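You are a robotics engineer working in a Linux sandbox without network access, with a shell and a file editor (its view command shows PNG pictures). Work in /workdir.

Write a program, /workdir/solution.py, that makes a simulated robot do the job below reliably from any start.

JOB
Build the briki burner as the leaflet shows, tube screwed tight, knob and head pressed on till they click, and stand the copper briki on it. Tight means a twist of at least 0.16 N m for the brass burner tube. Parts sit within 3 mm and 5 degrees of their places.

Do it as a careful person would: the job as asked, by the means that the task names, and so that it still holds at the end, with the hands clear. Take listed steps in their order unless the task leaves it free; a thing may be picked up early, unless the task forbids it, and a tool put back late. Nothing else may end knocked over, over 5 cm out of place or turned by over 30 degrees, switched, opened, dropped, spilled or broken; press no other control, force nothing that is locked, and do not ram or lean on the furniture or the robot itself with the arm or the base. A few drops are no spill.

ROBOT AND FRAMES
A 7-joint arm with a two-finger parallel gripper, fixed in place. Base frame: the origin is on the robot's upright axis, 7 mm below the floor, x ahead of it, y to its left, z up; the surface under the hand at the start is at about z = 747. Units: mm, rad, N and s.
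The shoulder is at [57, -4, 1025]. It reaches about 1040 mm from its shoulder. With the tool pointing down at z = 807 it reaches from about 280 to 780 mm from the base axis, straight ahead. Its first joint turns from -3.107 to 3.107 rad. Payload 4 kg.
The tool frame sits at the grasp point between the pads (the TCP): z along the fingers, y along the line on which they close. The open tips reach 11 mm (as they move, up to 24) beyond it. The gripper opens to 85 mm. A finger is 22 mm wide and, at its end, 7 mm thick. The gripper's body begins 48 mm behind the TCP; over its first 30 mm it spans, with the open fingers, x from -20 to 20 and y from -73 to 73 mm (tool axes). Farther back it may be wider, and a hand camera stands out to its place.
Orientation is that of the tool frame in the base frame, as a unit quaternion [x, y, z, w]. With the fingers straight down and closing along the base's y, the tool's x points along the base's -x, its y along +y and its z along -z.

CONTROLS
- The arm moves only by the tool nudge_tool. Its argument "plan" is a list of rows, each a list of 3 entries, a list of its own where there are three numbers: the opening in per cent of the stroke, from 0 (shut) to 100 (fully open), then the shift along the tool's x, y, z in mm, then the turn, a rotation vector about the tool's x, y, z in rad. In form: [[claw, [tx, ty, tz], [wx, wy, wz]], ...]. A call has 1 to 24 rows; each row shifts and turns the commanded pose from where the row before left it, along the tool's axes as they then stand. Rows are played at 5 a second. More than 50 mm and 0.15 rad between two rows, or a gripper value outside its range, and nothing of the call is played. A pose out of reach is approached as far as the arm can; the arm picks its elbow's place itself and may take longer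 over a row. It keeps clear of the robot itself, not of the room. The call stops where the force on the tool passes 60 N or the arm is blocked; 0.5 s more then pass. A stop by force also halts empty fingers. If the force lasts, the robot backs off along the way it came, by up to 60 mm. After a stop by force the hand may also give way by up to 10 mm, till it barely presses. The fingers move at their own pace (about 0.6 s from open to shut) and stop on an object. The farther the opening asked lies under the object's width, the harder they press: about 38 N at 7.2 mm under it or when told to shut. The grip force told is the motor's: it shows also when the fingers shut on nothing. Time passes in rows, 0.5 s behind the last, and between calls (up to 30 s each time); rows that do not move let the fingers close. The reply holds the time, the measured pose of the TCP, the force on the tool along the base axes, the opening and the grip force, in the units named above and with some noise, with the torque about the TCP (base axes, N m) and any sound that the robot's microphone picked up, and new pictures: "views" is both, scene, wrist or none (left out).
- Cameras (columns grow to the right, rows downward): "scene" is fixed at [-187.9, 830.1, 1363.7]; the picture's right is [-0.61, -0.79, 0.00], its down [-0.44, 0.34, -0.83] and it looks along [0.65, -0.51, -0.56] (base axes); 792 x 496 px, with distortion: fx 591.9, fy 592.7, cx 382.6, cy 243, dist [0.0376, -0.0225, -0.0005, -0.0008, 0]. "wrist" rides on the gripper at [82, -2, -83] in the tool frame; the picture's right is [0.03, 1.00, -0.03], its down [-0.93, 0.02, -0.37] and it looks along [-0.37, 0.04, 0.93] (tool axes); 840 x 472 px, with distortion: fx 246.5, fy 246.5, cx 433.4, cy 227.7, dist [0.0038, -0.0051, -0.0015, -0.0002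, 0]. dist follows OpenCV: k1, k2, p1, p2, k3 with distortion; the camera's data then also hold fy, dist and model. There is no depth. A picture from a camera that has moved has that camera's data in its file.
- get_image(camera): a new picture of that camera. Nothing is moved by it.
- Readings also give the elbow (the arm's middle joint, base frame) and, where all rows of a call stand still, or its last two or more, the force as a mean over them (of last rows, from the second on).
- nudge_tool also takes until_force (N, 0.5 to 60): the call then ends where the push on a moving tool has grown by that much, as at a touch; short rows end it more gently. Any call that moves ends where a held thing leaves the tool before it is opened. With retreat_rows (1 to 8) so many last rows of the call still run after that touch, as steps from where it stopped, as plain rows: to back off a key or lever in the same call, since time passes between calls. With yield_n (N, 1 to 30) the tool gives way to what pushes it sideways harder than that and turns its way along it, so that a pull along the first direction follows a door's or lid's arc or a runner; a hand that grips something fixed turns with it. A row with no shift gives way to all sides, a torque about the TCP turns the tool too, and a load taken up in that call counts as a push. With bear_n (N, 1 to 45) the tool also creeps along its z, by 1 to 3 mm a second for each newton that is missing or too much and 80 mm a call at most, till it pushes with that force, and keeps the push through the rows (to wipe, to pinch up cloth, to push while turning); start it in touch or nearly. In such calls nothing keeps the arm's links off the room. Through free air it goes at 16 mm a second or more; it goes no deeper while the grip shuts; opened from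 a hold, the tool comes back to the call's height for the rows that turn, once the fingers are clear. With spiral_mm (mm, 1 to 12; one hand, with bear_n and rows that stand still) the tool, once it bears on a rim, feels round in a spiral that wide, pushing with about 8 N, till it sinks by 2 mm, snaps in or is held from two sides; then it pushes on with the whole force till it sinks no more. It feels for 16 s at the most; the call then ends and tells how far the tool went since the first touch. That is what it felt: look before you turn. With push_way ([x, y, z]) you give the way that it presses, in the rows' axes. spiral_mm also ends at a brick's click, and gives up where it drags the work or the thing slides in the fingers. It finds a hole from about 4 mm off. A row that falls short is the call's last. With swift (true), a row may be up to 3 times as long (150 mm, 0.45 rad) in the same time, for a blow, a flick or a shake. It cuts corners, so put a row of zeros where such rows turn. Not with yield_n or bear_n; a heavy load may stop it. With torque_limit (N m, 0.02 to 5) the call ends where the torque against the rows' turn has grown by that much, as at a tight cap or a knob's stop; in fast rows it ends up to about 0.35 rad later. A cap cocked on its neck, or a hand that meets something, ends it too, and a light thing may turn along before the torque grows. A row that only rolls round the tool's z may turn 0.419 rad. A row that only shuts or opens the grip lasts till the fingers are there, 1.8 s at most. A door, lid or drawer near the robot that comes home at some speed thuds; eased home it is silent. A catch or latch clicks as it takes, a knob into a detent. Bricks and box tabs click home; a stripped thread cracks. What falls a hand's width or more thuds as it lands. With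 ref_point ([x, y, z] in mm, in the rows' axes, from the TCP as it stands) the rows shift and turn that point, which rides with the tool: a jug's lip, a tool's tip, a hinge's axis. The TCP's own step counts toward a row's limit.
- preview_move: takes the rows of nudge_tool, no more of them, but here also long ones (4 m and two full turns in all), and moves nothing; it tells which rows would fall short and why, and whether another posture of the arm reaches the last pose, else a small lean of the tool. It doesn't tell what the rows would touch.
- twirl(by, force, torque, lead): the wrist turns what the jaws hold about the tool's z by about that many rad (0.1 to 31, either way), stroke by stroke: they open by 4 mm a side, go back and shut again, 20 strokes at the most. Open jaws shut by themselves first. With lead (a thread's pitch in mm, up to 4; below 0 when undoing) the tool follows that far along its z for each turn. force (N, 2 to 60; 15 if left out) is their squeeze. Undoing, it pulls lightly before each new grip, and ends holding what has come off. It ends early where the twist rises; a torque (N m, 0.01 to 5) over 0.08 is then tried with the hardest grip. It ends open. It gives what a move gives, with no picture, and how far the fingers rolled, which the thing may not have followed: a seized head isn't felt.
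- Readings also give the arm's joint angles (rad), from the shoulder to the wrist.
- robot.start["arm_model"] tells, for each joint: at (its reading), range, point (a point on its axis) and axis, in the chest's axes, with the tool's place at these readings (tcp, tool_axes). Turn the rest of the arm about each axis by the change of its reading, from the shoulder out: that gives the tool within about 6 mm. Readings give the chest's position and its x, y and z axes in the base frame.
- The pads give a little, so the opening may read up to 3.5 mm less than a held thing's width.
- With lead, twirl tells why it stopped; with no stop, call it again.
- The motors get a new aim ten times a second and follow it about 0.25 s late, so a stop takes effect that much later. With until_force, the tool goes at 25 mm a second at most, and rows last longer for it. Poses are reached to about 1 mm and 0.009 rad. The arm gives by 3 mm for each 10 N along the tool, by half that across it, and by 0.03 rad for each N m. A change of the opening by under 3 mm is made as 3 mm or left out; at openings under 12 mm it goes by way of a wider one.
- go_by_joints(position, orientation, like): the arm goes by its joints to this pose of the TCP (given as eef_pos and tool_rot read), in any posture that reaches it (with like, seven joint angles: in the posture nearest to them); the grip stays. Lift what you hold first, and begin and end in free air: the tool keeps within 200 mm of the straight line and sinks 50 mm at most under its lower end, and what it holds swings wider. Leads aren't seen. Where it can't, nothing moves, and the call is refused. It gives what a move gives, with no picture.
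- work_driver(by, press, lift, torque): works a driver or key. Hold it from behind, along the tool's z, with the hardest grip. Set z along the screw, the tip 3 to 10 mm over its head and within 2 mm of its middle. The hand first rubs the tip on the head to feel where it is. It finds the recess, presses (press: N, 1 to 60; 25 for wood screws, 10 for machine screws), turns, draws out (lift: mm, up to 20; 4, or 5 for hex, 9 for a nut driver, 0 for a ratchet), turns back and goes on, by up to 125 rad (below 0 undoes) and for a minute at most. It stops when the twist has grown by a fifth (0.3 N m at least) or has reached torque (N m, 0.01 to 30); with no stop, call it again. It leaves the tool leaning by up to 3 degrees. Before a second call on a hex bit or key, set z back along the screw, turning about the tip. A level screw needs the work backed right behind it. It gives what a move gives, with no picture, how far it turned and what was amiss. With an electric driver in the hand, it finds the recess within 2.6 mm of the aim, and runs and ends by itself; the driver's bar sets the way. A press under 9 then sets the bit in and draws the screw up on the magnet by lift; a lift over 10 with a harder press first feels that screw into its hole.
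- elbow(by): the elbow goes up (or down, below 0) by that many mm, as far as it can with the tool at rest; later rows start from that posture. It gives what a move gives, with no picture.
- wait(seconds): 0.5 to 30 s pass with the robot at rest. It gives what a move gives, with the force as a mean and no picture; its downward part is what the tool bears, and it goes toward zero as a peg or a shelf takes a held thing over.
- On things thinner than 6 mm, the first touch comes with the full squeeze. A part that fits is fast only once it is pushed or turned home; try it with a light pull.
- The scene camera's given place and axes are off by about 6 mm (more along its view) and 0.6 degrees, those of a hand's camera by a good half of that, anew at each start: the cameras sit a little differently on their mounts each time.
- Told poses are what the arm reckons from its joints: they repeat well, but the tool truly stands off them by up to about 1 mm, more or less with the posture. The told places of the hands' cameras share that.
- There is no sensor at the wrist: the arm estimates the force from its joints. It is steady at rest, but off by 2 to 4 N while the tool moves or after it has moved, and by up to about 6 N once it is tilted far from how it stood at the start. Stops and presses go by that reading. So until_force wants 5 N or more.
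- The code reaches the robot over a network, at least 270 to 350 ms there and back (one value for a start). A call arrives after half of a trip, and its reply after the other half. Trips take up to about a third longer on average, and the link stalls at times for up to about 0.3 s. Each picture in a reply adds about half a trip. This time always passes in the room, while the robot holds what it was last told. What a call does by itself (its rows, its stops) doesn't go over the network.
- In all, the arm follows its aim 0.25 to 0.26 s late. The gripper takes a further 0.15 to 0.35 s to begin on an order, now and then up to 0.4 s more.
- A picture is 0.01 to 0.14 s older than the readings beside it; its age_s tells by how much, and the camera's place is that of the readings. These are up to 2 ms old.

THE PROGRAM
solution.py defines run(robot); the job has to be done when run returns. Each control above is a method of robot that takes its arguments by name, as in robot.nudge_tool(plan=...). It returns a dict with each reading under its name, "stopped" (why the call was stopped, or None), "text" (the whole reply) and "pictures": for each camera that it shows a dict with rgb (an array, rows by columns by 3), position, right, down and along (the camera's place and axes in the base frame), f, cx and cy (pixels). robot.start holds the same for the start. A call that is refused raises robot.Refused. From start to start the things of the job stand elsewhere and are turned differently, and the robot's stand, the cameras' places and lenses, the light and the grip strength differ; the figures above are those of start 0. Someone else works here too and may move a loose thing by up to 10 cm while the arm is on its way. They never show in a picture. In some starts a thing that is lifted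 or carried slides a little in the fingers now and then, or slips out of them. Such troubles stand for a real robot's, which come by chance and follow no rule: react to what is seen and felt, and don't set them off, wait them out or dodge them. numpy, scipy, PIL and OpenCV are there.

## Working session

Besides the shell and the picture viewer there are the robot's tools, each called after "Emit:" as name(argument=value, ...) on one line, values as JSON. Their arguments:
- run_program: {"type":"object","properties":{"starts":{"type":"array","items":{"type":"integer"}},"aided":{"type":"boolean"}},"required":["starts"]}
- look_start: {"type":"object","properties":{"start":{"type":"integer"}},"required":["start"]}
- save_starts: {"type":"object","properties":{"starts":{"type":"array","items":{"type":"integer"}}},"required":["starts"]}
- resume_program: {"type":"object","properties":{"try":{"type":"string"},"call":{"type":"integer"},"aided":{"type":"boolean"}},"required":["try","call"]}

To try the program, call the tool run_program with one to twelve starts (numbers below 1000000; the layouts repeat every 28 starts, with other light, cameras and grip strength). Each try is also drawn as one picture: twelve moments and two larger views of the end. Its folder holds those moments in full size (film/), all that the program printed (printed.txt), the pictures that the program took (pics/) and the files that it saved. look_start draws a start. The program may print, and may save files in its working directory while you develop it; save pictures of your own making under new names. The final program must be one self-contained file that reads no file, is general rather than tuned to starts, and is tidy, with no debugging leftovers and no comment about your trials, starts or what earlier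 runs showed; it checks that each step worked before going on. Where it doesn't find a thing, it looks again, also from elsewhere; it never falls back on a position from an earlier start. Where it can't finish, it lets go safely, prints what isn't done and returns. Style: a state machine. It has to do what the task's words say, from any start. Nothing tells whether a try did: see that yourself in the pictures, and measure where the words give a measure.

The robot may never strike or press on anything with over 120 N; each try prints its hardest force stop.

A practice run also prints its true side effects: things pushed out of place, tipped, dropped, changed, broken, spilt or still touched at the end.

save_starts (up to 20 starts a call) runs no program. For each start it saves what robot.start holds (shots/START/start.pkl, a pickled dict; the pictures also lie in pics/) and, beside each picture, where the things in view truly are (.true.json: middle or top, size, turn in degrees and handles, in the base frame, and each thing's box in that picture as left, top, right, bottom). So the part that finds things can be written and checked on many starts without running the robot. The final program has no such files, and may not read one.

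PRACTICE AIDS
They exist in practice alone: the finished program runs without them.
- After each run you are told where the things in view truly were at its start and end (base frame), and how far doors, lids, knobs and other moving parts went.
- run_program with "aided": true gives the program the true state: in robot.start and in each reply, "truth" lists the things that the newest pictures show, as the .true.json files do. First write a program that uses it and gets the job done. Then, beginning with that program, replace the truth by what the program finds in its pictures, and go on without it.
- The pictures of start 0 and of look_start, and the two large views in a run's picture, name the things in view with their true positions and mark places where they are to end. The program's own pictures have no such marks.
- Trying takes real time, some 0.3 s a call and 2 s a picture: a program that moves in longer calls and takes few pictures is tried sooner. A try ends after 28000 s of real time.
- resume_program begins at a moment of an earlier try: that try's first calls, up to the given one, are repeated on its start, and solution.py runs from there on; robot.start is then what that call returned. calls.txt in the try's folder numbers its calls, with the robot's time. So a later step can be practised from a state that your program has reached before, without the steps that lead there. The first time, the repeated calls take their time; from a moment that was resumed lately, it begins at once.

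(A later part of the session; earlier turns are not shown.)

```bash
cd /workdir; cat src/f_bench.py src/h_hand.py
```

```text
# ---------------------------------------------------------------- what is known of the bench

SUPPORTS = ["support 1", "support 2", "support 3"]
ROUND = ("knob", "tube", "shield", "head")
SEARCH_CENTRE = (550.0, 330.0, 742.0)  # the middle of the area that is searched; its height is put right by touch
SEARCH_REACH = 520.0


def kind_of(name):
    return name.split()[0]


def is_round(kind, pose):
    """Whether a thing in this pose looks the same from all sides."""
    return kind in ROUND and abs(pose.axis[2]) > 0.99


def rolled(kind, pose, way):
    """The same pose for a round thing, but with its x axis rolled towards a way."""
    if kind not in ROUND or abs(way @ pose.axis) > 0.999:
        return pose
    return pose @ Pose(R=about_z(bearing(way @ pose.R)))


def belief(fit):
    return fit.quality * fit.inside * fit.outside


class Bench:
    """The table's height, the scale of the set, and the place of each thing that is not in the hand.

    A place is the name of the thing's carrier, or None for the table, and its pose on that.
    """

    def __init__(self):
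        self.centre = np.array(SEARCH_CENTRE)
        self.mount = np.zeros(6)
        self.places = {}
        self.clutter = None
        self.first_views, self.first_solids = [], []
        self.rescale(0.95)

    @property
    def table(self):
        return self.centre[2]

    def rescale(self, scale):
        self.scale = scale
        self.shapes = {kind: shape.scaled(scale) for kind, shape in SHAPES.items()}

    def sized(self, pose):
        return Pose(self.scale * pose.p, pose.R)

    def shape(self, name):
        return self.shapes[kind_of(name)]

    def below(self, point):
        return np.array([point[0], point[1], self.table])

    def pose_at(self, carrier, pose):
        return self.pose(carrier) @ pose if carrier else pose

    def pose(self, name):
        return self.pose_at(*self.places[name])

    def carrier(self, name):
        return self.places[name][0]

    def put(self, name, pose, carrier=None):
        self.places[name] = carrier, self.pose(carrier).inverse() @ pose if carrier else pose

    def riders(self, carrier):
        return [name for name in self.places if self.carrier(name) == carrier]

    def is_vacant(self, carrier, pose, name):
        """Whether no other thing than the named one is at a place."""
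        return all(norm(self.places[other][1].p - pose.p) > 12 for other in self.riders(carrier) if other != name)

    def host(self, name, pose):
        """The name of what a thing at this pose would be stuck in; None if it has room."""
        probes = pose(self.shape(name).probes)
        for other in self.riders(None):
            if other != name and self.shape(other).distance(self.pose(other).inverse()(probes)).min() < -2:
                return other
        return None

    def solids(self, names):
        return [solid for name in names for solid in self.shape(name).at(self.pose(name))]

    def skins(self, without):
        """Points on the surfaces of all things but the named ones."""
        skins = [self.pose(name)(self.shape(name).skin) for name in self.places if name not in without]
        return np.vstack([np.zeros((0, 3)), *skins])

    def middle(self, name):
        return self.pose(name)(self.shape(name).probes.mean(0))

    def top(self, *names):
        return np.vstack(self.solids(names))[:, 2].max()

    def slots(self, lean):
        """The poses in which a support can stand in the block: for each slot, both ways round."""
        return [[self.sized(Pose([0, k * SLOT_PITCH, SLOT_FLOOR], about_z(yaw) @ about_y(lean)))
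                 for yaw in (0, np.pi)] for k in (-1, 0, 1)]

    # ------------------------------------------------------------ measuring a thing where it was last seen

    def faced(self, name, views, pose):
        """The pose, with the handle put right if it is that of the briki standing up."""
        if name == "briki" and pose.tilt < 0.1:
            return face_briki(nearest_views(views, pose.p + 70 * Z), pose, self.scale)
        return pose

    def sight(self, name, view, screens=()):
        """Measures a thing where it was last seen; tells whether it is there."""
        pose, screens = self.faced(name, [view], self.pose(name)), [*screens, *self.solids(self.riders(name))]
        if name == "tank":
            return self.sight_tank([view], screens, 0.01) > 0
        if self.carrier(name) == "block":
            return self.sight("block", view) and self.slotted([view], self.pose(name)) > 0.3
        turns = not is_round(kind_of(name), pose)
        for _ in range(3):
            fit = Fit([view], self.shape(name), level(pose), (4, 4, 0, 0.05 * turns), 8, screens)
            pose = fit.pose
            if norm(fit.values) < 4 or fit.inside < 0.3:
                break
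        dbg('sight', name, fit.values, 'q %.2f in %.2f shown %.2f' % (fit.quality, fit.inside, fit.shown), err=(self, name, fit.pose))
        if fit.quality * fit.inside < {"block": 0.5, "head": 0.35}.get(name, 0.2):
            return False
        self.put(name, fit.pose, self.carrier(name))
        return True

    def sight_tank(self, views, screens, play):
        """Measures the tank by its sockets, with so much play in its turn; tells how many points bear it out.

        Where the sockets are hidden, the tank's outline tells whether it has stayed.
        """
        place = level(self.pose("tank"))
        fit = Fit(views, self.shapes["sockets"], place, (3, 3, 0, play), 5, screens)
        dbg('tank', fit.values, 'q %.2f n %d shown %.2f' % (fit.quality, fit.count, fit.shown), err=(self, "tank", fit.pose))
        if fit.count < 20:
            fit = Fit(views, self.shapes["drum"], place, (5, 5, 0, 0), 5, screens)
            dbg('drum', fit.values, 'q %.2f n %d in %.2f' % (fit.quality, fit.count, fit.inside))
            return int(fit.quality * fit.inside > 0.25 and norm(fit.values) < 3)
        if fit.quality < 0.7:
            return 0
        self.put("tank", fit.pose)
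        return fit.quality * fit.count

    def centre_tank(self, views):
        """Measures the tank by its outline, for when the parts on it hide its sockets."""
        screens = self.solids(self.riders("tank"))
        fit = Fit(views, self.shapes["drum"], level(self.pose("tank")), (5, 5, 0, 0), 5, screens)
        dbg('centre', fit.values, 'q %.2f n %d in %.2f' % (fit.quality, fit.count, fit.inside), err=(self, "tank", fit.pose))
        if fit.quality * fit.inside > 0.5:
            self.put("tank", fit.pose)

    def sight_seated(self, name, views):
        """How well views bear out a part on or just above its seat, from 0 to 1, and its pose."""
        kind, shape = kind_of(name), self.shape(name)
        if kind == "support":
            shape = shape.above(self.scale * (SOCKET_TOP - SOCKET_FLOOR + 5))
        spread = (4, 4, 0, 0.02) if kind == "briki" else (0.5, 0.5, 6, 0)
        fit = Fit(views, shape, level(self.faced(name, views, self.pose(name))), spread, 6)
        dbg('seated', name, fit.values, 'q %.2f in %.2f shown %.2f' % (fit.quality, fit.inside, fit.shown), len(views), err=(self, name, fit.pose))
        return fit.quality * fit.inside * (fit.shown > 0.3), fit.pose

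    def slotted(self, views, pose):
        """How well views bear out a support that stands in the block at this pose, or leans aside from it."""
        shape = self.shapes["support"].above(self.scale * (BLOCK_TOP - SLOT_FLOOR + 6))
        fits = [Fit(views, shape, level(pose @ Pose(R=turn(lean * X))), (1, 1, 1, 0.03), 3)
                for lean in (0, -0.06, 0.06)]
        return max(fit.quality * fit.inside for fit in fits)

    # ------------------------------------------------------------ searching

    def spot(self, name, views, centre, reach, screens=(), may_be_upset=True):
        """Searches views for a thing resting within reach of centre; tells how sure it is of it, from 0 to 1."""
        if name == "tank":
            return float(self.spot_tank(views, centre, reach, screens))
        kind, shape, centre, options = kind_of(name), self.shape(name), self.below(centre), []
        screens = [*screens, *self.solids(self.places.keys() - {name, *self.riders(name)})]
        for rest in RESTS[kind]:
            weight = 0.85 if rest.tilt > 3 else 1
            for fit in search(views, shape, self.sized(rest), centre, reach, is_round(kind, rest), screens=screens):
                is_nut = kind == "head" and not rest.tilt and self.is_pierced(views, fit.pose)
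                if belief(fit) > 0.25 and fit.shown > 0.55 and not is_nut and not self.host(name, fit.pose):
                    options.append((weight * belief(fit) * (1 - 0.5 * self.staleness(name, fit.pose)), fit.pose))
            if options and not may_be_upset:
                break
        dbg('spot', name, [(p.p.round().tolist(), round(np.degrees(p.tilt)), round(float(b), 2)) for b, p in sorted(options, key=by_rating)[::-1][:3]], err=options and (self, name, max(options, key=by_rating)[1]))
        sureness, pose = max(options, key=by_rating, default=(0, None))
        if options:
            self.put(name, self.faced(name, views, pose))
        return sureness

    def spot_propped(self, name, views, centre):
        """Searches views for a long thing that leans or lies on another near centre; tells whether it is there."""
        views = nearest_views(views, centre, 4)
        if kind_of(name) not in ("support", "tube") or len(views) < 3:
            return False
        fits = search_propped(views, self.shape(name), self.below(centre), 170, self.skins([name]))
        sureness, pose = max(((fit.quality * fit.inside * (fit.shown > 0.7), fit.pose) for fit in fits), key=by_rating)
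        dbg('propped', name, pose.p, round(np.degrees(pose.tilt)), '%.2f' % sureness, err=(self, name, pose))
        if sureness > 0.7:
            self.put(name, rolled(name, pose, -Z), self.host(name, pose) if pose.tilt < 0.2 else None)
        return sureness > 0.7

    def spot_drum(self, views, centre, reach, rise=0.0, sizes=(1,)):
        """Where the tank stands, but not how it is turned; rise and sizes allow for an unsure height and scale."""
        shapes = [self.shapes["drum"].scaled(size) for size in sizes]
        fits = [fit for shape in shapes for fit in search(views, shape, Pose(), self.below(centre), reach, True, rise)]
        best = max(fits, key=belief, default=None)
        dbg('spot drum', best and (best.pose.p, belief(best)))
        return Pose(self.below(best.pose.p)) if best and belief(best) > 0.1 else None

    def spot_tank(self, views, centre, reach, screens):
        found = self.spot_drum(views, centre, reach)
        if not found:
            return False
        views, options = nearest_views(views, found.p + 70 * Z), []
        for pose in (Pose(found.p, self.pose("tank").R), face_tank(views, found, self.scale)):
            self.put("tank", pose)
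            support = self.sight_tank(views, [*screens, *self.solids(self.riders("tank"))], 0.1)
            options.append((support * (0.8 if options else 1), self.pose("tank")))
        support, pose = max(options, key=by_rating)
        self.put("tank", pose)
        return support > 0

    def spot_supports(self, names, views):
        """Gives the names to the supports that stand in the block."""
        views = nearest_views(views, self.middle("block") + 50 * Z)
        found = [max(((self.slotted(views, self.pose_at("block", pose)), pose) for pose in ways), key=by_rating)
                 for ways in self.slots(SLOT_LEAN)]
        dbg('slots', np.array([score for score, _ in found]))
        for name in self.riders("block"):
            del self.places[name]
        places = [("block", pose) for score, pose in sorted(found, key=by_rating, reverse=True) if score > 0.4]
        self.places.update(zip([name for name in names if name not in self.places], places))

    def staleness(self, name, pose):
        """How much of a part's paint was at this pose before, when it belonged to something that is no part."""
        probes, paint = pose(self.shape(name).probes), self.shape(name).paint
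        return mean_of(view.paint_on(probes, paint, self.first_solids) for view in self.first_views)

    def is_pierced(self, views, pose):
        """Whether a round brass thing is dark in the middle, as a nut is."""
        top = pose.p + 18 * self.scale * Z
        dips = [np.median(view.colours(view.project(top + ring(8, 0, 12))[None])[..., 2])
                - view.colours(view.project(grid(top, 3, 1)))[..., 2].min() for view in nearest_views(views, top)]
        return bool(dips) and np.mean(dips) > 0.5


class Room:
    """Tells how near the robot comes to the things on the bench."""

    AMPLE = 30.0

    def __init__(self, bench, kinematics, without=()):
        self.table, self.kinematics = bench.table, kinematics
        self.trees = cKDTree(bench.skins(without)), bench.clutter.tree

    def gap(self, points, radii=0.0, doubt=6.0):
        """The least gap round balls; doubt allows for the clutter being only roughly known."""
        bound = np.max(radii) + self.AMPLE + doubt
        known, rough = ((tree.query(points, distance_upper_bound=bound)[0] - radii).min() for tree in self.trees)
        return min(known, rough - doubt, self.AMPLE)

    def clearance(self, pose, opening):
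        """The least gap round the hand and forearm; below 0 if they touch the table."""
        q = self.kinematics.postures(pose)[0]
        balls = hand_balls(round(opening))
        points = np.vstack([pose(balls[:, :3]), np.linspace(*self.kinematics.chain(q)[:2], 8)])
        radii = np.r_[balls[:, 3], np.full(8, 55)]
        if (points[:, 2] - radii).min() < self.table + 0.5:
            return -1.0
        return min(self.gap(points[pick], radii[pick], doubt) for pick, doubt in ((radii < 10, 2), (radii >= 10, 6)))

    def hardship(self, poses, opening):
        """A cost for taking the hand through poses; infinite if it can't be done."""
        slack = min(self.kinematics.slack(pose) for pose in poses)
        clearance = self.AMPLE
        for pose in poses:
            if slack < 0 or clearance < 2:
                break
            clearance = min(clearance, self.clearance(pose, opening))
        if slack < 0 or clearance < 2:
            return np.inf
        roll = abs(self.kinematics.solve(poses[0])[6])
        return 2 * max(0, 0.35 - slack) + 5 / clearance - 5 / self.AMPLE + 0.05 * roll


# ---------------------------------------------------------------- going about and looking

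def aimed(target, yaw, slant, distance):
    """The tool's pose that has the hand camera looking at target."""
    R = fingers_down(yaw) @ about_y(slant)
    return Pose(target - R @ (CAMERA_IN_TOOL + distance * about_y(-0.3)[:, 2]), R)


class Hand:
    """Takes the hand about the bench clear of everything, and keeps the bench's places up to date."""

    SURVEY = ((38, 520), (10, 520), (12, 720), (36, 720), (60, 720), (66, 520))

    def __init__(self, robot, bench):
        self.robot, self.bench = robot, bench
        self.arm = Arm(robot)
        self.kinematics = self.arm.kinematics
        self.load = None
        self.hold = None

    def room(self, *without):
        return Room(self.bench, self.kinematics, without)

    def carried(self):
        return self.arm.pose @ self.hold

    def take(self, name, grasp):
        """Notes that a thing is in the fingers, which have centred it between them."""
        hold = self.arm.pose.inverse() @ self.bench.pose(name)
        self.load, self.hold = name, rolled(name, hold + -hold(grasp.tool.p)[1] * Y, Z)
        del self.bench.places[name]

    def leave(self, place):
        """Notes that what was in the fingers is now at a place."""
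        if self.load:
            self.bench.places[self.load] = place
        self.load = None

    def screens(self):
        return self.bench.shape(self.load).at(self.carried()) if self.load else []

    def look(self):
        picture = self.robot.get_image(camera="wrist")["pictures"]["wrist"]
        dbg(truth_of=self)
        return View(picture, self.bench.mount, self.arm.pose, self.arm.width)

    def travel(self, goal):
        """Goes to the goal: straight if it is near, else up, across by the joints, and down."""
        arm, kinematics, room = self.arm, self.kinematics, self.room()
        load = self.hold(self.bench.shape(self.load).skin[::4]) if self.load else np.zeros((1, 3))

        def is_clear(poses, margin):
            return all(min(room.clearance(pose, arm.width), room.gap(pose(load)),
                           pose(load)[:, 2].min() - room.table) > margin for pose in poses)

        def can_swing(first, last, margin):
            way = np.linspace(first, last, int(abs((last - first) * [6, 6, 3, 4, 3, 3, 1]).max() / 0.15) + 2)
            return kinematics.leeway(last) > -0.1 and is_clear((kinematics.chain(q)[2] for q in way), margin)

        here = arm.aim
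        twist = turn_of(here.R.T @ goal.R)
        line = [Pose(here.p + t * (goal.p - here.p), here.R @ turn(t * twist)) for t in np.linspace(0.1, 1, 10)]
        posture = kinematics.nearest(goal, arm.joints)
        if (norm(twist) < 0.4 and abs(posture - arm.joints).max() < 0.7 and posture[5] * arm.joints[5] > 0
                and kinematics.leeway(posture) >= 0 and is_clear(line, 10)):
            arm.move(goal)
            return
        for height in min(here.p[2], goal.p[2]) + np.arange(0, 400, 20):
            start, end = (kinematics.raised(pose, max(0, height - pose.p[2])) for pose in (here, goal))
            last = kinematics.nearest(end, kinematics.solve(goal))
            if not can_swing(kinematics.nearest(start, arm.joints), last, 18):
                continue
            arm.move(start)
            if not can_swing(arm.joints, last, 12):
                continue
            try:
                for q in kinematics.legs(arm.joints, last)[:-1]:
                    arm.swing(kinematics.chain(q)[2], q)
                arm.swing(end, last)
            except Refusal:
                here = arm.aim
                continue
            arm.move(goal)
            return
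        raise Setback("there is no clear way for the hand")

    def free_spots(self, name):
        """(cost, spot) for some bare places within easy reach; near a thing and far from the table's edge is best."""
        bench, clutter, room = self.bench, self.bench.clutter, self.room(name)
        near = bench.below(self.carried().p if self.load else bench.pose(name).p)
        options = []
        for radius, angle in itertools.product(range(420, 730, 30), np.radians(np.arange(5, 70, 3))):
            spot = bench.below(self.kinematics.shoulder + radius * heading(angle))
            gap, cell = room.gap([spot + 25 * Z], 50), clutter.cell(spot)
            if gap > 0 and clutter.elbow_room[cell] > 40:
                cost = norm(spot - near) / 400 + (room.AMPLE - gap) / 50 + ramp(clutter.to_edge[cell], 160, 40)
                options.append((cost, spot))
        apart = []
        for cost, spot in sorted(options, key=by_rating):
            if all(norm(spot - other) > 55 for _, other in apart):
                apart.append((cost, spot))
        return apart[:10]

    def pressing(self, points, room):
        """The best pose that has the shut finger tips on one of the (cost, point) options."""
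        options = []
        for (cost, point), yaw, slant in itertools.product(points, np.arange(-3, 3.1, 0.5), (0, 0.15, 0.3)):
            R = fingers_down(self.arm.pose.yaw + yaw) @ about_y(slant)
            tip = [-9 * (slant > 0), 0, tip_reach(0)]
            options.append((cost + 0.1 * abs(yaw) + 8 * slant, Pose(point - R @ tip, R)))
        pose = cheapest(sorted(options, key=by_rating),
                        lambda pose: room.hardship([pose + 4 * Z, pose + 35 * Z], 0))[1]
        if pose is None:
            raise Setback("there is no room for the fingers")
        return pose

    def touch_table(self):
        """The height of the table, by feel."""
        arm = self.arm
        touch = self.pressing(self.free_spots("tank"), self.room())
        arm.grip(0)
        self.travel(touch + 20 * Z)
        if not arm.feel(touch + -12 * Z, 6) or abs(arm.pose.p[2] - touch.p[2]) > 7:
            raise Setback("the table was not felt where it was seen")
        height = arm.pose.p[2] - touch.p[2] + self.bench.table
        arm.rise(40)
        return height

    def viewpoint(self, target, distance, turn_by=0.0, slant=0.3):
        """A free pose that looks at target about as asked."""
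        room, yaw = self.room(), self.kinematics.outward(target) + turn_by
        changes = sorted(itertools.product((0, 0.4, -0.4, 0.8, -0.8), (0, 0.15, -0.15, 0.3, -0.3), (0, 40, 80, 160)),
                         key=lambda change: abs(np.array(change)) @ [1, 2, 0.01])
        for more_yaw, more_slant, farther in changes:
            pose = self.kinematics.raised(aimed(target, yaw + more_yaw, slant + more_slant, distance + farther), 0)
            if self.kinematics.slack(pose) >= 0 and room.clearance(pose, self.arm.width) > 22:
                return pose
        raise Setback("there is no free place to look from")

    def look_at(self, target, distance, turn_by=0.0, slant=0.3):
        self.travel(self.viewpoint(target, distance, turn_by, slant))
        return self.look()

    def survey(self, offset=0):
        """Views of the whole bench from high above it."""
        arm, views = self.arm, []
        rise = self.bench.table + 330 - arm.pose.p[2]
        if rise > 10:
            arm.move(self.kinematics.raised(arm.pose, rise))
        for angle, radius in self.SURVEY:
            yaw = np.radians(angle + offset)
            target = self.bench.below(self.kinematics.shoulder + radius * heading(yaw))
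            pose = aimed(target, yaw, 0.3 if radius < 600 else 0.45, 440)
            arm.swing(pose, self.kinematics.solve(pose))
            views.append(self.look())
        return views

    def looks_round(self, name):
        """Views of a thing's place from above, then from one side after another."""
        for distance, turn_by, slant in ((260, 0, 0.3), (280, 1.2, 0), (280, -1.2, 0), (400, 0, 0.5)):
            yield self.look_at(self.bench.middle(name), distance + (90 if self.load else 0), turn_by, slant)

    def confirm(self, name):
        """The pose of a part on its seat, once the views together bear it out; None if they don't."""
        views = []
        for view in itertools.chain([self.look()], self.looks_round(name)):
            views.append(view)
            if len(views) > 2:
                self.bench.centre_tank(views)
            sureness, pose = self.bench.sight_seated(name, views)
            if sureness > (0.65, 0.6, 0.55, 0.55, 0.52)[len(views) - 1] and len(views) > 2 * (name == "briki"):
                return pose
        return None

    def find(self, name):
        """Looks for a thing round its last place till it is sure of it; tells whether it is there."""
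        bench, views, centre = self.bench, [], self.bench.middle(name)
        for view in self.looks_round(name):
            views.append(view)
            sureness = bench.spot(name, views[-1:] if self.load else views, bench.middle(name), 200, self.screens())
            if sureness < 0.5 and bench.spot_propped(name, views, centre):
                return True
            if sureness > (0.9, 0.9, 0.5, 0.35)[len(nearest_views(views, bench.middle(name)))]:
                break
        return sureness > 0

    def sight(self, name):
        """Measures a thing from where the hand is; tells whether it is still in its place."""
        view = self.look()
        if self.load == "tube":
            self.follow_slide(view)
        return self.bench.sight(name, view, self.screens())

    def follow_slide(self, view):
        """Notes how far what is in the fingers has slid down in them."""
        pose, shape = self.carried(), self.bench.shape(self.load)
        fits = [Fit([view], shape, level(pose + -slide * Z), (0.3, 0.3, 5, 0), 4) for slide in range(0, 41, 5)]
        sureness, seen = max(((fit.quality * fit.inside, fit.pose) for fit in fits), key=by_rating)
        dbg('slide %.1f %.2f' % (pose.p[2] - seen.p[2], sureness))
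        if sureness > 0.45 and pose.p[2] - seen.p[2] > 2:
            self.hold = self.arm.pose.inverse() @ seen
```

```bash
cd /workdir; cat src/i_job.py
```

```text
# ---------------------------------------------------------------- choosing a grasp and a target

# Where each part's foot ends up in the tank's frame, and how much higher it first meets its seat.
SEATS = {"knob": (Pose(STEM), STEM_TOP - STEM[2]),
         "tube": (Pose(BOSS_TOP * Z), STUD_TOP - BOSS_TOP),
         "shield": (Pose((BOSS_TOP + TUBE_SHOULDER) * Z), TUBE_LENGTH - TUBE_SHOULDER),
         "head": (Pose((BOSS_TOP + TUBE_SHOULDER + 2.8) * Z), TUBE_LENGTH - TUBE_SHOULDER - 2.8),
         "support": (Pose(SOCKET_FLOOR * Z), SOCKET_TOP - SOCKET_FLOOR),
         "briki": (Pose((SOCKET_FLOOR + SUPPORT_LENGTH) * Z, SOCKETS[0].R), 0.0)}
DRAWN_BACK = Pose(-22 * Z)


class Target:
    """A place for a part, and how high above it the part meets its seat."""

    def __init__(self, carrier, pose, entry=0.0):
        self.place, self.carrier, self.entry = (carrier, pose), carrier, entry


class Planner:
    """Works out how to take one part and where to put it. Targets come as (cost, target), the cheapest first."""

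    def __init__(self, hand, part):
        self.hand, self.bench, self.kinematics = hand, hand.bench, hand.kinematics
        self.part, self.kind = part, kind_of(part)
        self.found, self.shunned, self.stops = None, [], {}

    def room(self):
        return self.hand.room(self.part, *(["shield", "tube"] if self.kind == "head" else []))

    def seats(self):
        """Targets that have the part in its place on the burner."""
        bench = self.bench
        seat, entry = SEATS[self.kind]
        if self.kind == "support":
            poses = [bench.sized(socket @ seat) for socket in SOCKETS]
            options = [(0, pose) for pose in poses if bench.is_vacant("tank", pose, self.part)]
        else:
            yaws = sorted(np.radians(np.arange(-180, 180, 15)), key=abs)
            weight = 2.0 if self.kind == "briki" else 0.0
            options = [(weight * np.sqrt(abs(yaw)), bench.sized(seat) @ Pose(R=about_z(yaw))) for yaw in yaws]
        return [(cost, Target("tank", pose, bench.scale * entry)) for cost, pose in options]

    def stands(self):
        """Targets that have the part upright, to be taken anew."""
        bench = self.bench
        if self.kind == "support":
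            return [(0, Target("block", pose, bench.scale * (BLOCK_TOP - SLOT_FLOOR)))
                    for ways in bench.slots(0) for pose in ways if bench.is_vacant("block", pose, None)]
        return [(cost, Target(None, Pose(spot, about_z(yaw)))) for cost, spot in self.hand.free_spots(self.part)
                for yaw in np.radians(np.arange(0, 360, 20))]

    def laid(self, rests):
        """Targets that have the part resting on a free spot in one of these ways, but not pointing outward."""
        middle, options = self.bench.shape(self.part).probes.mean(0), []
        yaws = np.outer((1.9, 2.4, 1.5, 2.9, 1.0), (1, -1)).ravel()
        for (cost, spot), rest, yaw in itertools.product(self.hand.free_spots(self.part), rests, yaws):
            pose = Pose(spot, about_z(self.kinematics.outward(spot) + yaw - bearing(rest.axis))) @ rest
            options.append((cost, Target(None, pose + (spot - pose(middle)) * [1, 1, 0])))
        return options

    def beds(self):
        """Targets that have the part lying, to be taken anew from another side."""
        rests = BEDS.get(self.kind, RESTS[self.kind])
        return self.laid([self.bench.sized(rest) for rest in rests if abs(rest.axis[2]) < 0.5])

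    def clearings(self):
        """Targets that have the part tilted as it was found, but within easy reach and with more room round it."""
        corners = self.bench.shape(self.part).corners
        return self.laid([Pose(-(corners @ self.found.R[2]).min() * Z, self.found.R)])

    def stages(self):
        """Where the part can be taken, the best first: a method that lists targets, and how slanted a grasp may be."""
        return [(self.seats, {"tube": 0.01, "head": 0.3}.get(self.kind, 0.7)), (self.stands, 1.2),
                (self.beds, np.pi), (self.clearings, np.pi)]

    def awkwardness(self, target):
        """A cost for a stop on the way from which the part is hard to take on to the next stage."""
        pose = self.bench.pose_at(*target.place)
        key = (*pose.p.round(), 0 if is_round(self.kind, pose) else pose.R.round(2).tobytes())
        if target.carrier != "tank" and key not in self.stops:
            targets, greatest_slant = self.stages()[int(pose.tilt > 1)]
            usual = 1 + pose.tilt
            self.stops[key] = np.clip(self.best_grasp(pose, targets(), greatest_slant, usual)[0] - usual, 0, 10)
        return self.stops.get(key, 0.0)

    def best_target(self, targets, hold, width, room):
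        def hardship(target):
            tool = self.bench.pose_at(*target.place) @ hold.inverse()
            cost = room.hardship([tool, tool @ DRAWN_BACK, tool + (target.entry + 25) * Z], min(STROKE, width + 6))
            return cost if cost == np.inf else cost + self.awkwardness(target)

        return cheapest(targets, hardship)

    def best_grasp(self, pose, targets, greatest_slant, enough=0.0):
        """The cost of taking the part from a pose to one of the targets, and the grasp for it."""
        bench, room, shape = self.bench, self.room(), self.bench.shape(self.part)
        onward = {}

        def hardship(grasp):
            tool = pose @ grasp.tool
            cost = room.hardship([tool, tool + 45 * Z], grasp.opening)
            if cost == np.inf:
                return cost
            balls = hand_balls(round(grasp.opening))
            if (shape.distance(grasp.tool(balls[:, :3])) - balls[:, 3]).min() < 0.5:
                return np.inf
            alike = (*grasp.tool.R[2].round(2), grasp.tool.p[2] // 4) if self.kind in ROUND else grasp
            if alike not in onward:
                onward[alike] = self.best_target(targets, rolled(self.kind, grasp.tool.inverse(), Z), grasp.width, room)[0]
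            return cost + onward[alike] + sum(norm(turn_of(tool.R.T @ other)) < 0.5 for other in self.shunned)

        grasps = grasps_of(self.kind, pose, bench.scale, bench.table)
        return cheapest([(grasp.cost, grasp) for grasp in grasps if grasp.slant <= greatest_slant], hardship, enough)

    def way(self):
        """A grasp, and the method that lists its targets: the seat if it can be reached, else a stop on the way."""
        self.found, self.stops = self.bench.pose(self.part), {}
        for targets, greatest_slant in self.stages():
            cost, grasp = self.best_grasp(self.found, targets(), greatest_slant)
            dbg('grasp', targets.__name__, '%.2f' % cost, grasp and '%.2f' % grasp.slant)
            if cost < np.inf:
                return grasp, targets
        raise Setback("there is no way to take it")


# ---------------------------------------------------------------- the job

STEPS = ["knob", "tube", "shield", "head", *SUPPORTS, "briki"]
PRESSED = ("knob", "head")
SEATED = 0.1  # N m: the twist that tells that the tube has run down its thread
TIGHT = 0.2  # N m: the twist that the job asks for, and a margin
THREAD = 24.0  # rad from the thread's start to its end
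PATIENCE = 30


class Job:
    """The state machine. Each state is a method that returns the next state."""

    def __init__(self, robot):
        self.bench = Bench()
        self.hand = Hand(robot, self.bench)
        self.arm, self.kinematics = self.hand.arm, self.hand.kinematics
        self.todo = list(STEPS)
        self.planner = Planner(self.hand, self.todo[0])
        self.survey_offsets = itertools.cycle((0, 12, -12))
        self.overview = self.grasp = self.targets = self.target = None
        self.is_measured = self.is_fast = False
        self.tries = self.misses = self.screwed = 0

    def run(self):
        state = self.survey
        while state:
            dbg('STATE', state.__name__, self.part)
            try:
                state = state()
            except Setback as setback:
                print(f"{self.part}: {setback}")
                self.tries += 1
                state = self.recover if self.tries < PATIENCE else self.give_up

    @property
    def part(self):
        return self.planner.part

    @property
    def kind(self):
        return self.planner.kind

    @property
    def goal(self):
        """The part's pose at its target."""
        return self.bench.pose_at(*self.target.place)

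    @property
    def height(self):
        """How far the part in the hand is above its target."""
        return self.hand.carried().p[2] - self.goal.p[2]

    # ------------------------------------------------------------ getting to know the bench

    def survey(self):
        self.overview = self.hand.survey(next(self.survey_offsets))
        return self.take_stock if self.is_measured else self.measure

    def measure(self):
        """Looks at the tank from all round and touches the table, for the scale, the camera's mount and the height."""
        bench, hand = self.bench, self.hand
        tank = bench.spot_drum(self.overview, bench.centre, SEARCH_REACH, rise=20, sizes=(0.93, 1, 1.07))
        if tank is None:
            raise Setback("the tank was not found")
        bench.put("tank", tank)
        bench.clutter = Clutter(self.overview, bench.centre, [])
        top, aside = tank.p + 70 * Z, heading(self.kinematics.outward(tank.p) + TAU / 4)
        views = [hand.look_at(top + shift * aside, distance, turn_by, slant) for shift, distance, turn_by, slant
                 in ((0, 270, 0, 0.3), (80, 190, 0, 0.5), (0, 190, 2, 0), (-80, 180, 0, 0), (0, 190, -2, 0))]
        tank, scale = calibrate(views, tank, bench.scale, 30)
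        bench.centre[2] = tank.p[2]
        bench.centre[2] = hand.touch_table()
        tank, scale = calibrate(views, Pose(bench.below(tank.p)), scale, 0)
        bench.rescale(scale)
        bench.put("tank", tank)
        self.is_measured = True
        return self.take_stock

    def take_stock(self):
        """Finds the parts that are still to be fitted; everything else is clutter."""
        bench, views = self.bench, self.overview
        for name in self.todo:
            bench.places.pop(name, None)
        if self.tries:
            bench.spot("tank", views, bench.centre, SEARCH_REACH)
        if bench.spot("block", views, bench.centre, SEARCH_REACH):
            bench.spot_supports([name for name in SUPPORTS if name in self.todo], views)
        for name in reversed(self.todo):
            if name not in bench.places:
                may_be_upset = self.tries and kind_of(name) == self.kind
                bench.spot(name, views, bench.centre, SEARCH_REACH, may_be_upset=may_be_upset)
        for name, prop in itertools.product(self.todo, ("block", "tank", "briki")):
            if name not in bench.places and prop in bench.places:
                bench.spot_propped(name, views, bench.middle(prop))
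        earlier = bench.clutter.heights if bench.first_views else 0
        bench.clutter = Clutter(views, bench.centre, bench.solids(bench.places), earlier)
        if not bench.first_views and all(name in bench.places for name in STEPS):
            bench.first_views, bench.first_solids = views, bench.solids(bench.places)
        return self.choose

    # ------------------------------------------------------------ fitting a part

    def choose(self):
        """Plans how to take the part. A fallen support waits till the others have left the block."""
        self.tries += 1
        if self.tries > PATIENCE:
            return self.give_up
        if self.kind == "support" and self.part not in self.bench.riders("tank") + self.bench.riders("block"):
            self.planner.part = next(iter(self.bench.riders("block")), self.part)
        if self.part not in self.bench.places:
            raise Setback("it was not found")
        self.grasp, self.targets = self.planner.way()
        return self.approach

    def approach(self):
        """Comes down over the part and measures it twice on the way."""
        self.arm.grip(self.grasp.opening)
        for go, rise in ((self.hand.travel, 110), (self.arm.move, 45)):
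            go(self.kinematics.raised(self.bench.pose(self.part) @ self.grasp.tool, rise))
            if not self.hand.sight(self.part):
                raise Setback("it is no longer where it was seen")
        return self.pick

    def pick(self):
        bench, hand, arm = self.bench, self.hand, self.arm
        tool = bench.pose(self.part) @ self.grasp.tool
        arm.move(tool + 35 * Z)
        if arm.feel(tool, 10) and arm.pose.p[2] > tool.p[2] + 2.5:
            self.planner.shunned.append(tool.R)
            raise Setback("the fingers met something on the way down")
        arm.grip(0)
        if abs(arm.width - self.grasp.width) > 4.5:
            self.planner.shunned.append(tool.R)
            arm.grip(max(self.grasp.opening, arm.width + 8))
            raise Setback("the fingers did not close on it")
        hand.take(self.part, self.grasp)
        self.target, self.misses, self.screwed = None, 0, 0
        self.is_fast = arm.clicked = False
        arm.rise(45)
        return self.carry

    def carry(self):
        """Takes the part over its target, above everything that may have been moved meanwhile."""
        bench, hand, planner = self.bench, self.hand, self.planner
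        self.target = planner.best_target(self.targets(), hand.hold, self.arm.width, planner.room())[1]
        if self.target is None:
            raise Setback("there is no way to put it there")
        rise = max(bench.top(*bench.places) + 20 - self.goal.p[2], self.target.entry + 25)
        hand.travel(self.kinematics.raised(self.goal @ hand.hold.inverse(), rise))
        if self.target.carrier and not hand.sight(self.target.carrier):
            raise Setback(f"the {self.target.carrier} is no longer where it was seen")
        return self.lower

    def lower(self):
        """Lowers the part till it touches; where it has met the rim of its seat, feels round for the way in."""
        hand, arm, target = self.hand, self.arm, self.target
        above = self.goal @ hand.hold.inverse() + (target.entry + 20) * Z
        is_far = norm(above.p - arm.pose.p) > 20
        is_early = arm.feel(above, 9, 5)
        if target.carrier and is_far and not hand.sight(target.carrier):
            raise Setback(f"the {target.carrier} is no longer where it was seen")
        tool = self.goal @ hand.hold.inverse()
        if not is_early:
            arm.feel(tool + (target.entry + 14) * Z)
        for _ in range(2):
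            if self.height > target.entry + 2:
                arm.feel(tool + -8 * Z)
        dbg('height %.1f entry %.1f' % (self.height, target.entry), truth_of=hand)
        if target.entry and self.height > target.entry - 1.5 and not arm.clicked:
            arm.bear(12, spiral_mm=3 + 3 * self.misses)
            dbg('height %.1f' % self.height, truth_of=hand)
            if self.height > target.entry - 1.5 and "sank" not in str(arm.reply["stopped"]) and not arm.clicked:
                self.misses += 2 * (self.height > target.entry + 15)
                raise Setback("it did not go into its seat")
        if target.carrier == "tank" and self.kind == "tube":
            return self.screw
        if target.carrier == "tank" and self.kind in PRESSED:
            arm.push(12)
            self.is_fast = arm.clicked
        return self.release

    def release(self):
        """Lets go, draws the fingers back, and rises."""
        arm = self.arm
        arm.grip(self.grasp.width + 6)
        self.hand.leave(self.target.place)
        if self.grasp.slant > 0.7:
            arm.move(arm.aim @ DRAWN_BACK, 12)
        arm.rise(50)
        if self.target.carrier == "tank":
            return self.check
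        return self.find if self.target.carrier or self.goal.tilt > 1 else self.choose

    def screw(self):
        """Turns the tube down on its stud till it is tight. If it binds early it is cocked, and is undone again."""
        hand, arm = self.hand, self.arm
        if not hand.load:
            tool = self.goal @ self.grasp.tool + 3 * Z
            arm.grip(self.grasp.opening)
            hand.travel(tool + 50 * Z)
            arm.feel(tool, 10)
            arm.grip(0)
        arm.bear(10)
        hand.leave(self.target.place)
        for _ in range(3):
            angle, twist = arm.twirl(20, SEATED)
            self.screwed += angle
            if twist:
                twist = self.tighten()
                break
        print(f"tube: turned by {self.screwed:.0f} rad, to a twist of {twist:.2f} N m")
        self.is_fast = twist > TIGHT and self.screwed > THREAD / 2
        if twist > TIGHT and not self.is_fast:
            self.screwed = max(0, self.screwed + arm.twirl(-self.screwed - 2)[0])
        arm.grip(self.grasp.opening)
        arm.rise(50)
        hand.find("tank")
        return self.check

    def tighten(self):
        """Gives the seated tube a short last turn, and tells the twist.

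        If the pads or the tank slip, takes the tube by its knurl and presses the tank onto the table.
        """
        arm, width = self.arm, 2 * KNURL_RADIUS * self.bench.scale
        twist = arm.twirl(0.45)[1]
        if twist > TIGHT:
            return twist
        arm.grip(width + 9)
        arm.feel(arm.pose + (self.goal.p[2] + 9 * self.bench.scale + tip_reach(width) - arm.pose.p[2]) * Z, 8)
        return arm.wrench()

    def press(self):
        """Pushes the part home with the shut finger tips."""
        bench, hand, arm = self.bench, self.hand, self.arm
        top = self.goal.p + bench.shape(self.part).corners[:, 2].max() * Z
        tool = hand.pressing([(0, top)], self.planner.room())
        arm.grip(0)
        hand.travel(tool + 35 * Z)
        arm.feel(tool + -6 * Z)
        arm.push(50)
        dbg('pressed', arm.pose.p[2] - tool.p[2], arm.clicked)
        self.is_fast = arm.clicked or abs(arm.pose.p[2] - tool.p[2]) < 1.2
        arm.rise(50)
        return self.check

    def check(self):
        """Looks whether the part sits in its place, and sees to what is still amiss."""
        bench, seen = self.bench, self.hand.confirm(self.part)
        if seen is None:
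            bench.put(self.part, Pose(bench.below(self.goal.p)))
            raise Setback("it is not in its place")
        off = seen.p - self.goal.p
        dbg('check', off, self.is_fast)
        if self.kind in PRESSED:
            remedy = None if self.is_fast else self.press
        elif self.kind == "tube":
            remedy = None if self.is_fast else self.screw
        elif self.kind == "briki":
            is_askew = abs(wrap(seen.yaw - self.goal.yaw)) > 0.05 and self.tries < 5
            remedy = None if norm(off) < 2.0 and not is_askew else self.choose
        else:
            remedy = None if off[2] < self.target.entry / 2 else self.choose
        if remedy is None:
            return self.go_on
        bench.put(self.part, seen, "tank")
        self.tries += 1
        return remedy if self.tries < PATIENCE else self.give_up

    def go_on(self):
        print(f"{self.part}: {'clicked home' if self.arm.clicked else 'in its place'}")
        self.bench.places[self.part] = self.target.place
        self.todo.remove(self.part)
        if not self.todo:
            return self.finish
        self.planner, self.tries = Planner(self.hand, self.todo[0]), 0
        return self.centre if self.part == "briki" else self.choose

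    def centre(self):
        """Measures the tank once more, since the briki in the hand will hide it."""
        self.bench.centre_tank(list(itertools.islice(self.hand.looks_round("tank"), 3)))
        return self.choose

    # ------------------------------------------------------------ setbacks and the end

    def recover(self):
        """Backs off, and goes on from what the fingers tell."""
        bench, hand, arm = self.bench, self.hand, self.arm
        if hand.load:
            with contextlib.suppress(Setback):
                arm.grip(0)
        if hand.load and arm.width < self.grasp.width / 2:
            where = (arm.last_holding + arm.pose.p) / 2
            is_over_seat = self.target and self.target.carrier == "tank" and norm((where - self.goal.p)[:2]) < 20
            hand.leave(self.target.place if is_over_seat else (None, Pose(bench.below(where))))
        arm.rise(np.clip(bench.table + 300 - arm.pose.p[2], 0, 50))
        if not self.is_measured:
            return self.survey
        if not hand.load:
            return self.find
        self.misses += 1
        if self.target and self.target.carrier and not hand.find(self.target.carrier) or self.misses > 2:
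            self.targets = self.planner.stands if self.targets == self.planner.seats else self.planner.beds
            self.misses = 0
        return self.carry

    def find(self):
        """Looks for the part round its last place from several sides, then all over the bench."""
        bench, hand = self.bench, self.hand
        if self.part not in bench.places or self.tries % 6 == 0:
            return self.survey
        if bench.carrier(self.part) == "tank":
            hand.find("tank")
            return self.check
        if bench.carrier(self.part) != "block":
            return self.choose if hand.find(self.part) else self.survey
        if not hand.find("block"):
            return self.survey
        bench.spot_supports(bench.riders("block"), list(itertools.islice(hand.looks_round("block"), 2)))
        return self.choose

    def give_up(self):
        """Puts down what the hand holds."""
        hand, arm = self.hand, self.arm
        if hand.load:
            self.targets = self.planner.stands
            with contextlib.suppress(Setback):
                self.carry()
            with contextlib.suppress(Setback):
                arm.feel(Pose(self.bench.below(arm.pose.p), arm.pose.R))
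                arm.grip(self.grasp.opening)
        return self.finish

    def finish(self):
        with contextlib.suppress(Setback):
            self.arm.rise(np.clip(self.bench.table + 400 - self.arm.pose.p[2], 0, 60))
        print(f"Not done: {', '.join(self.todo)}." if self.todo else "The burner is built and the briki stands on it.")


def run(robot):
    Job(robot).run()
```

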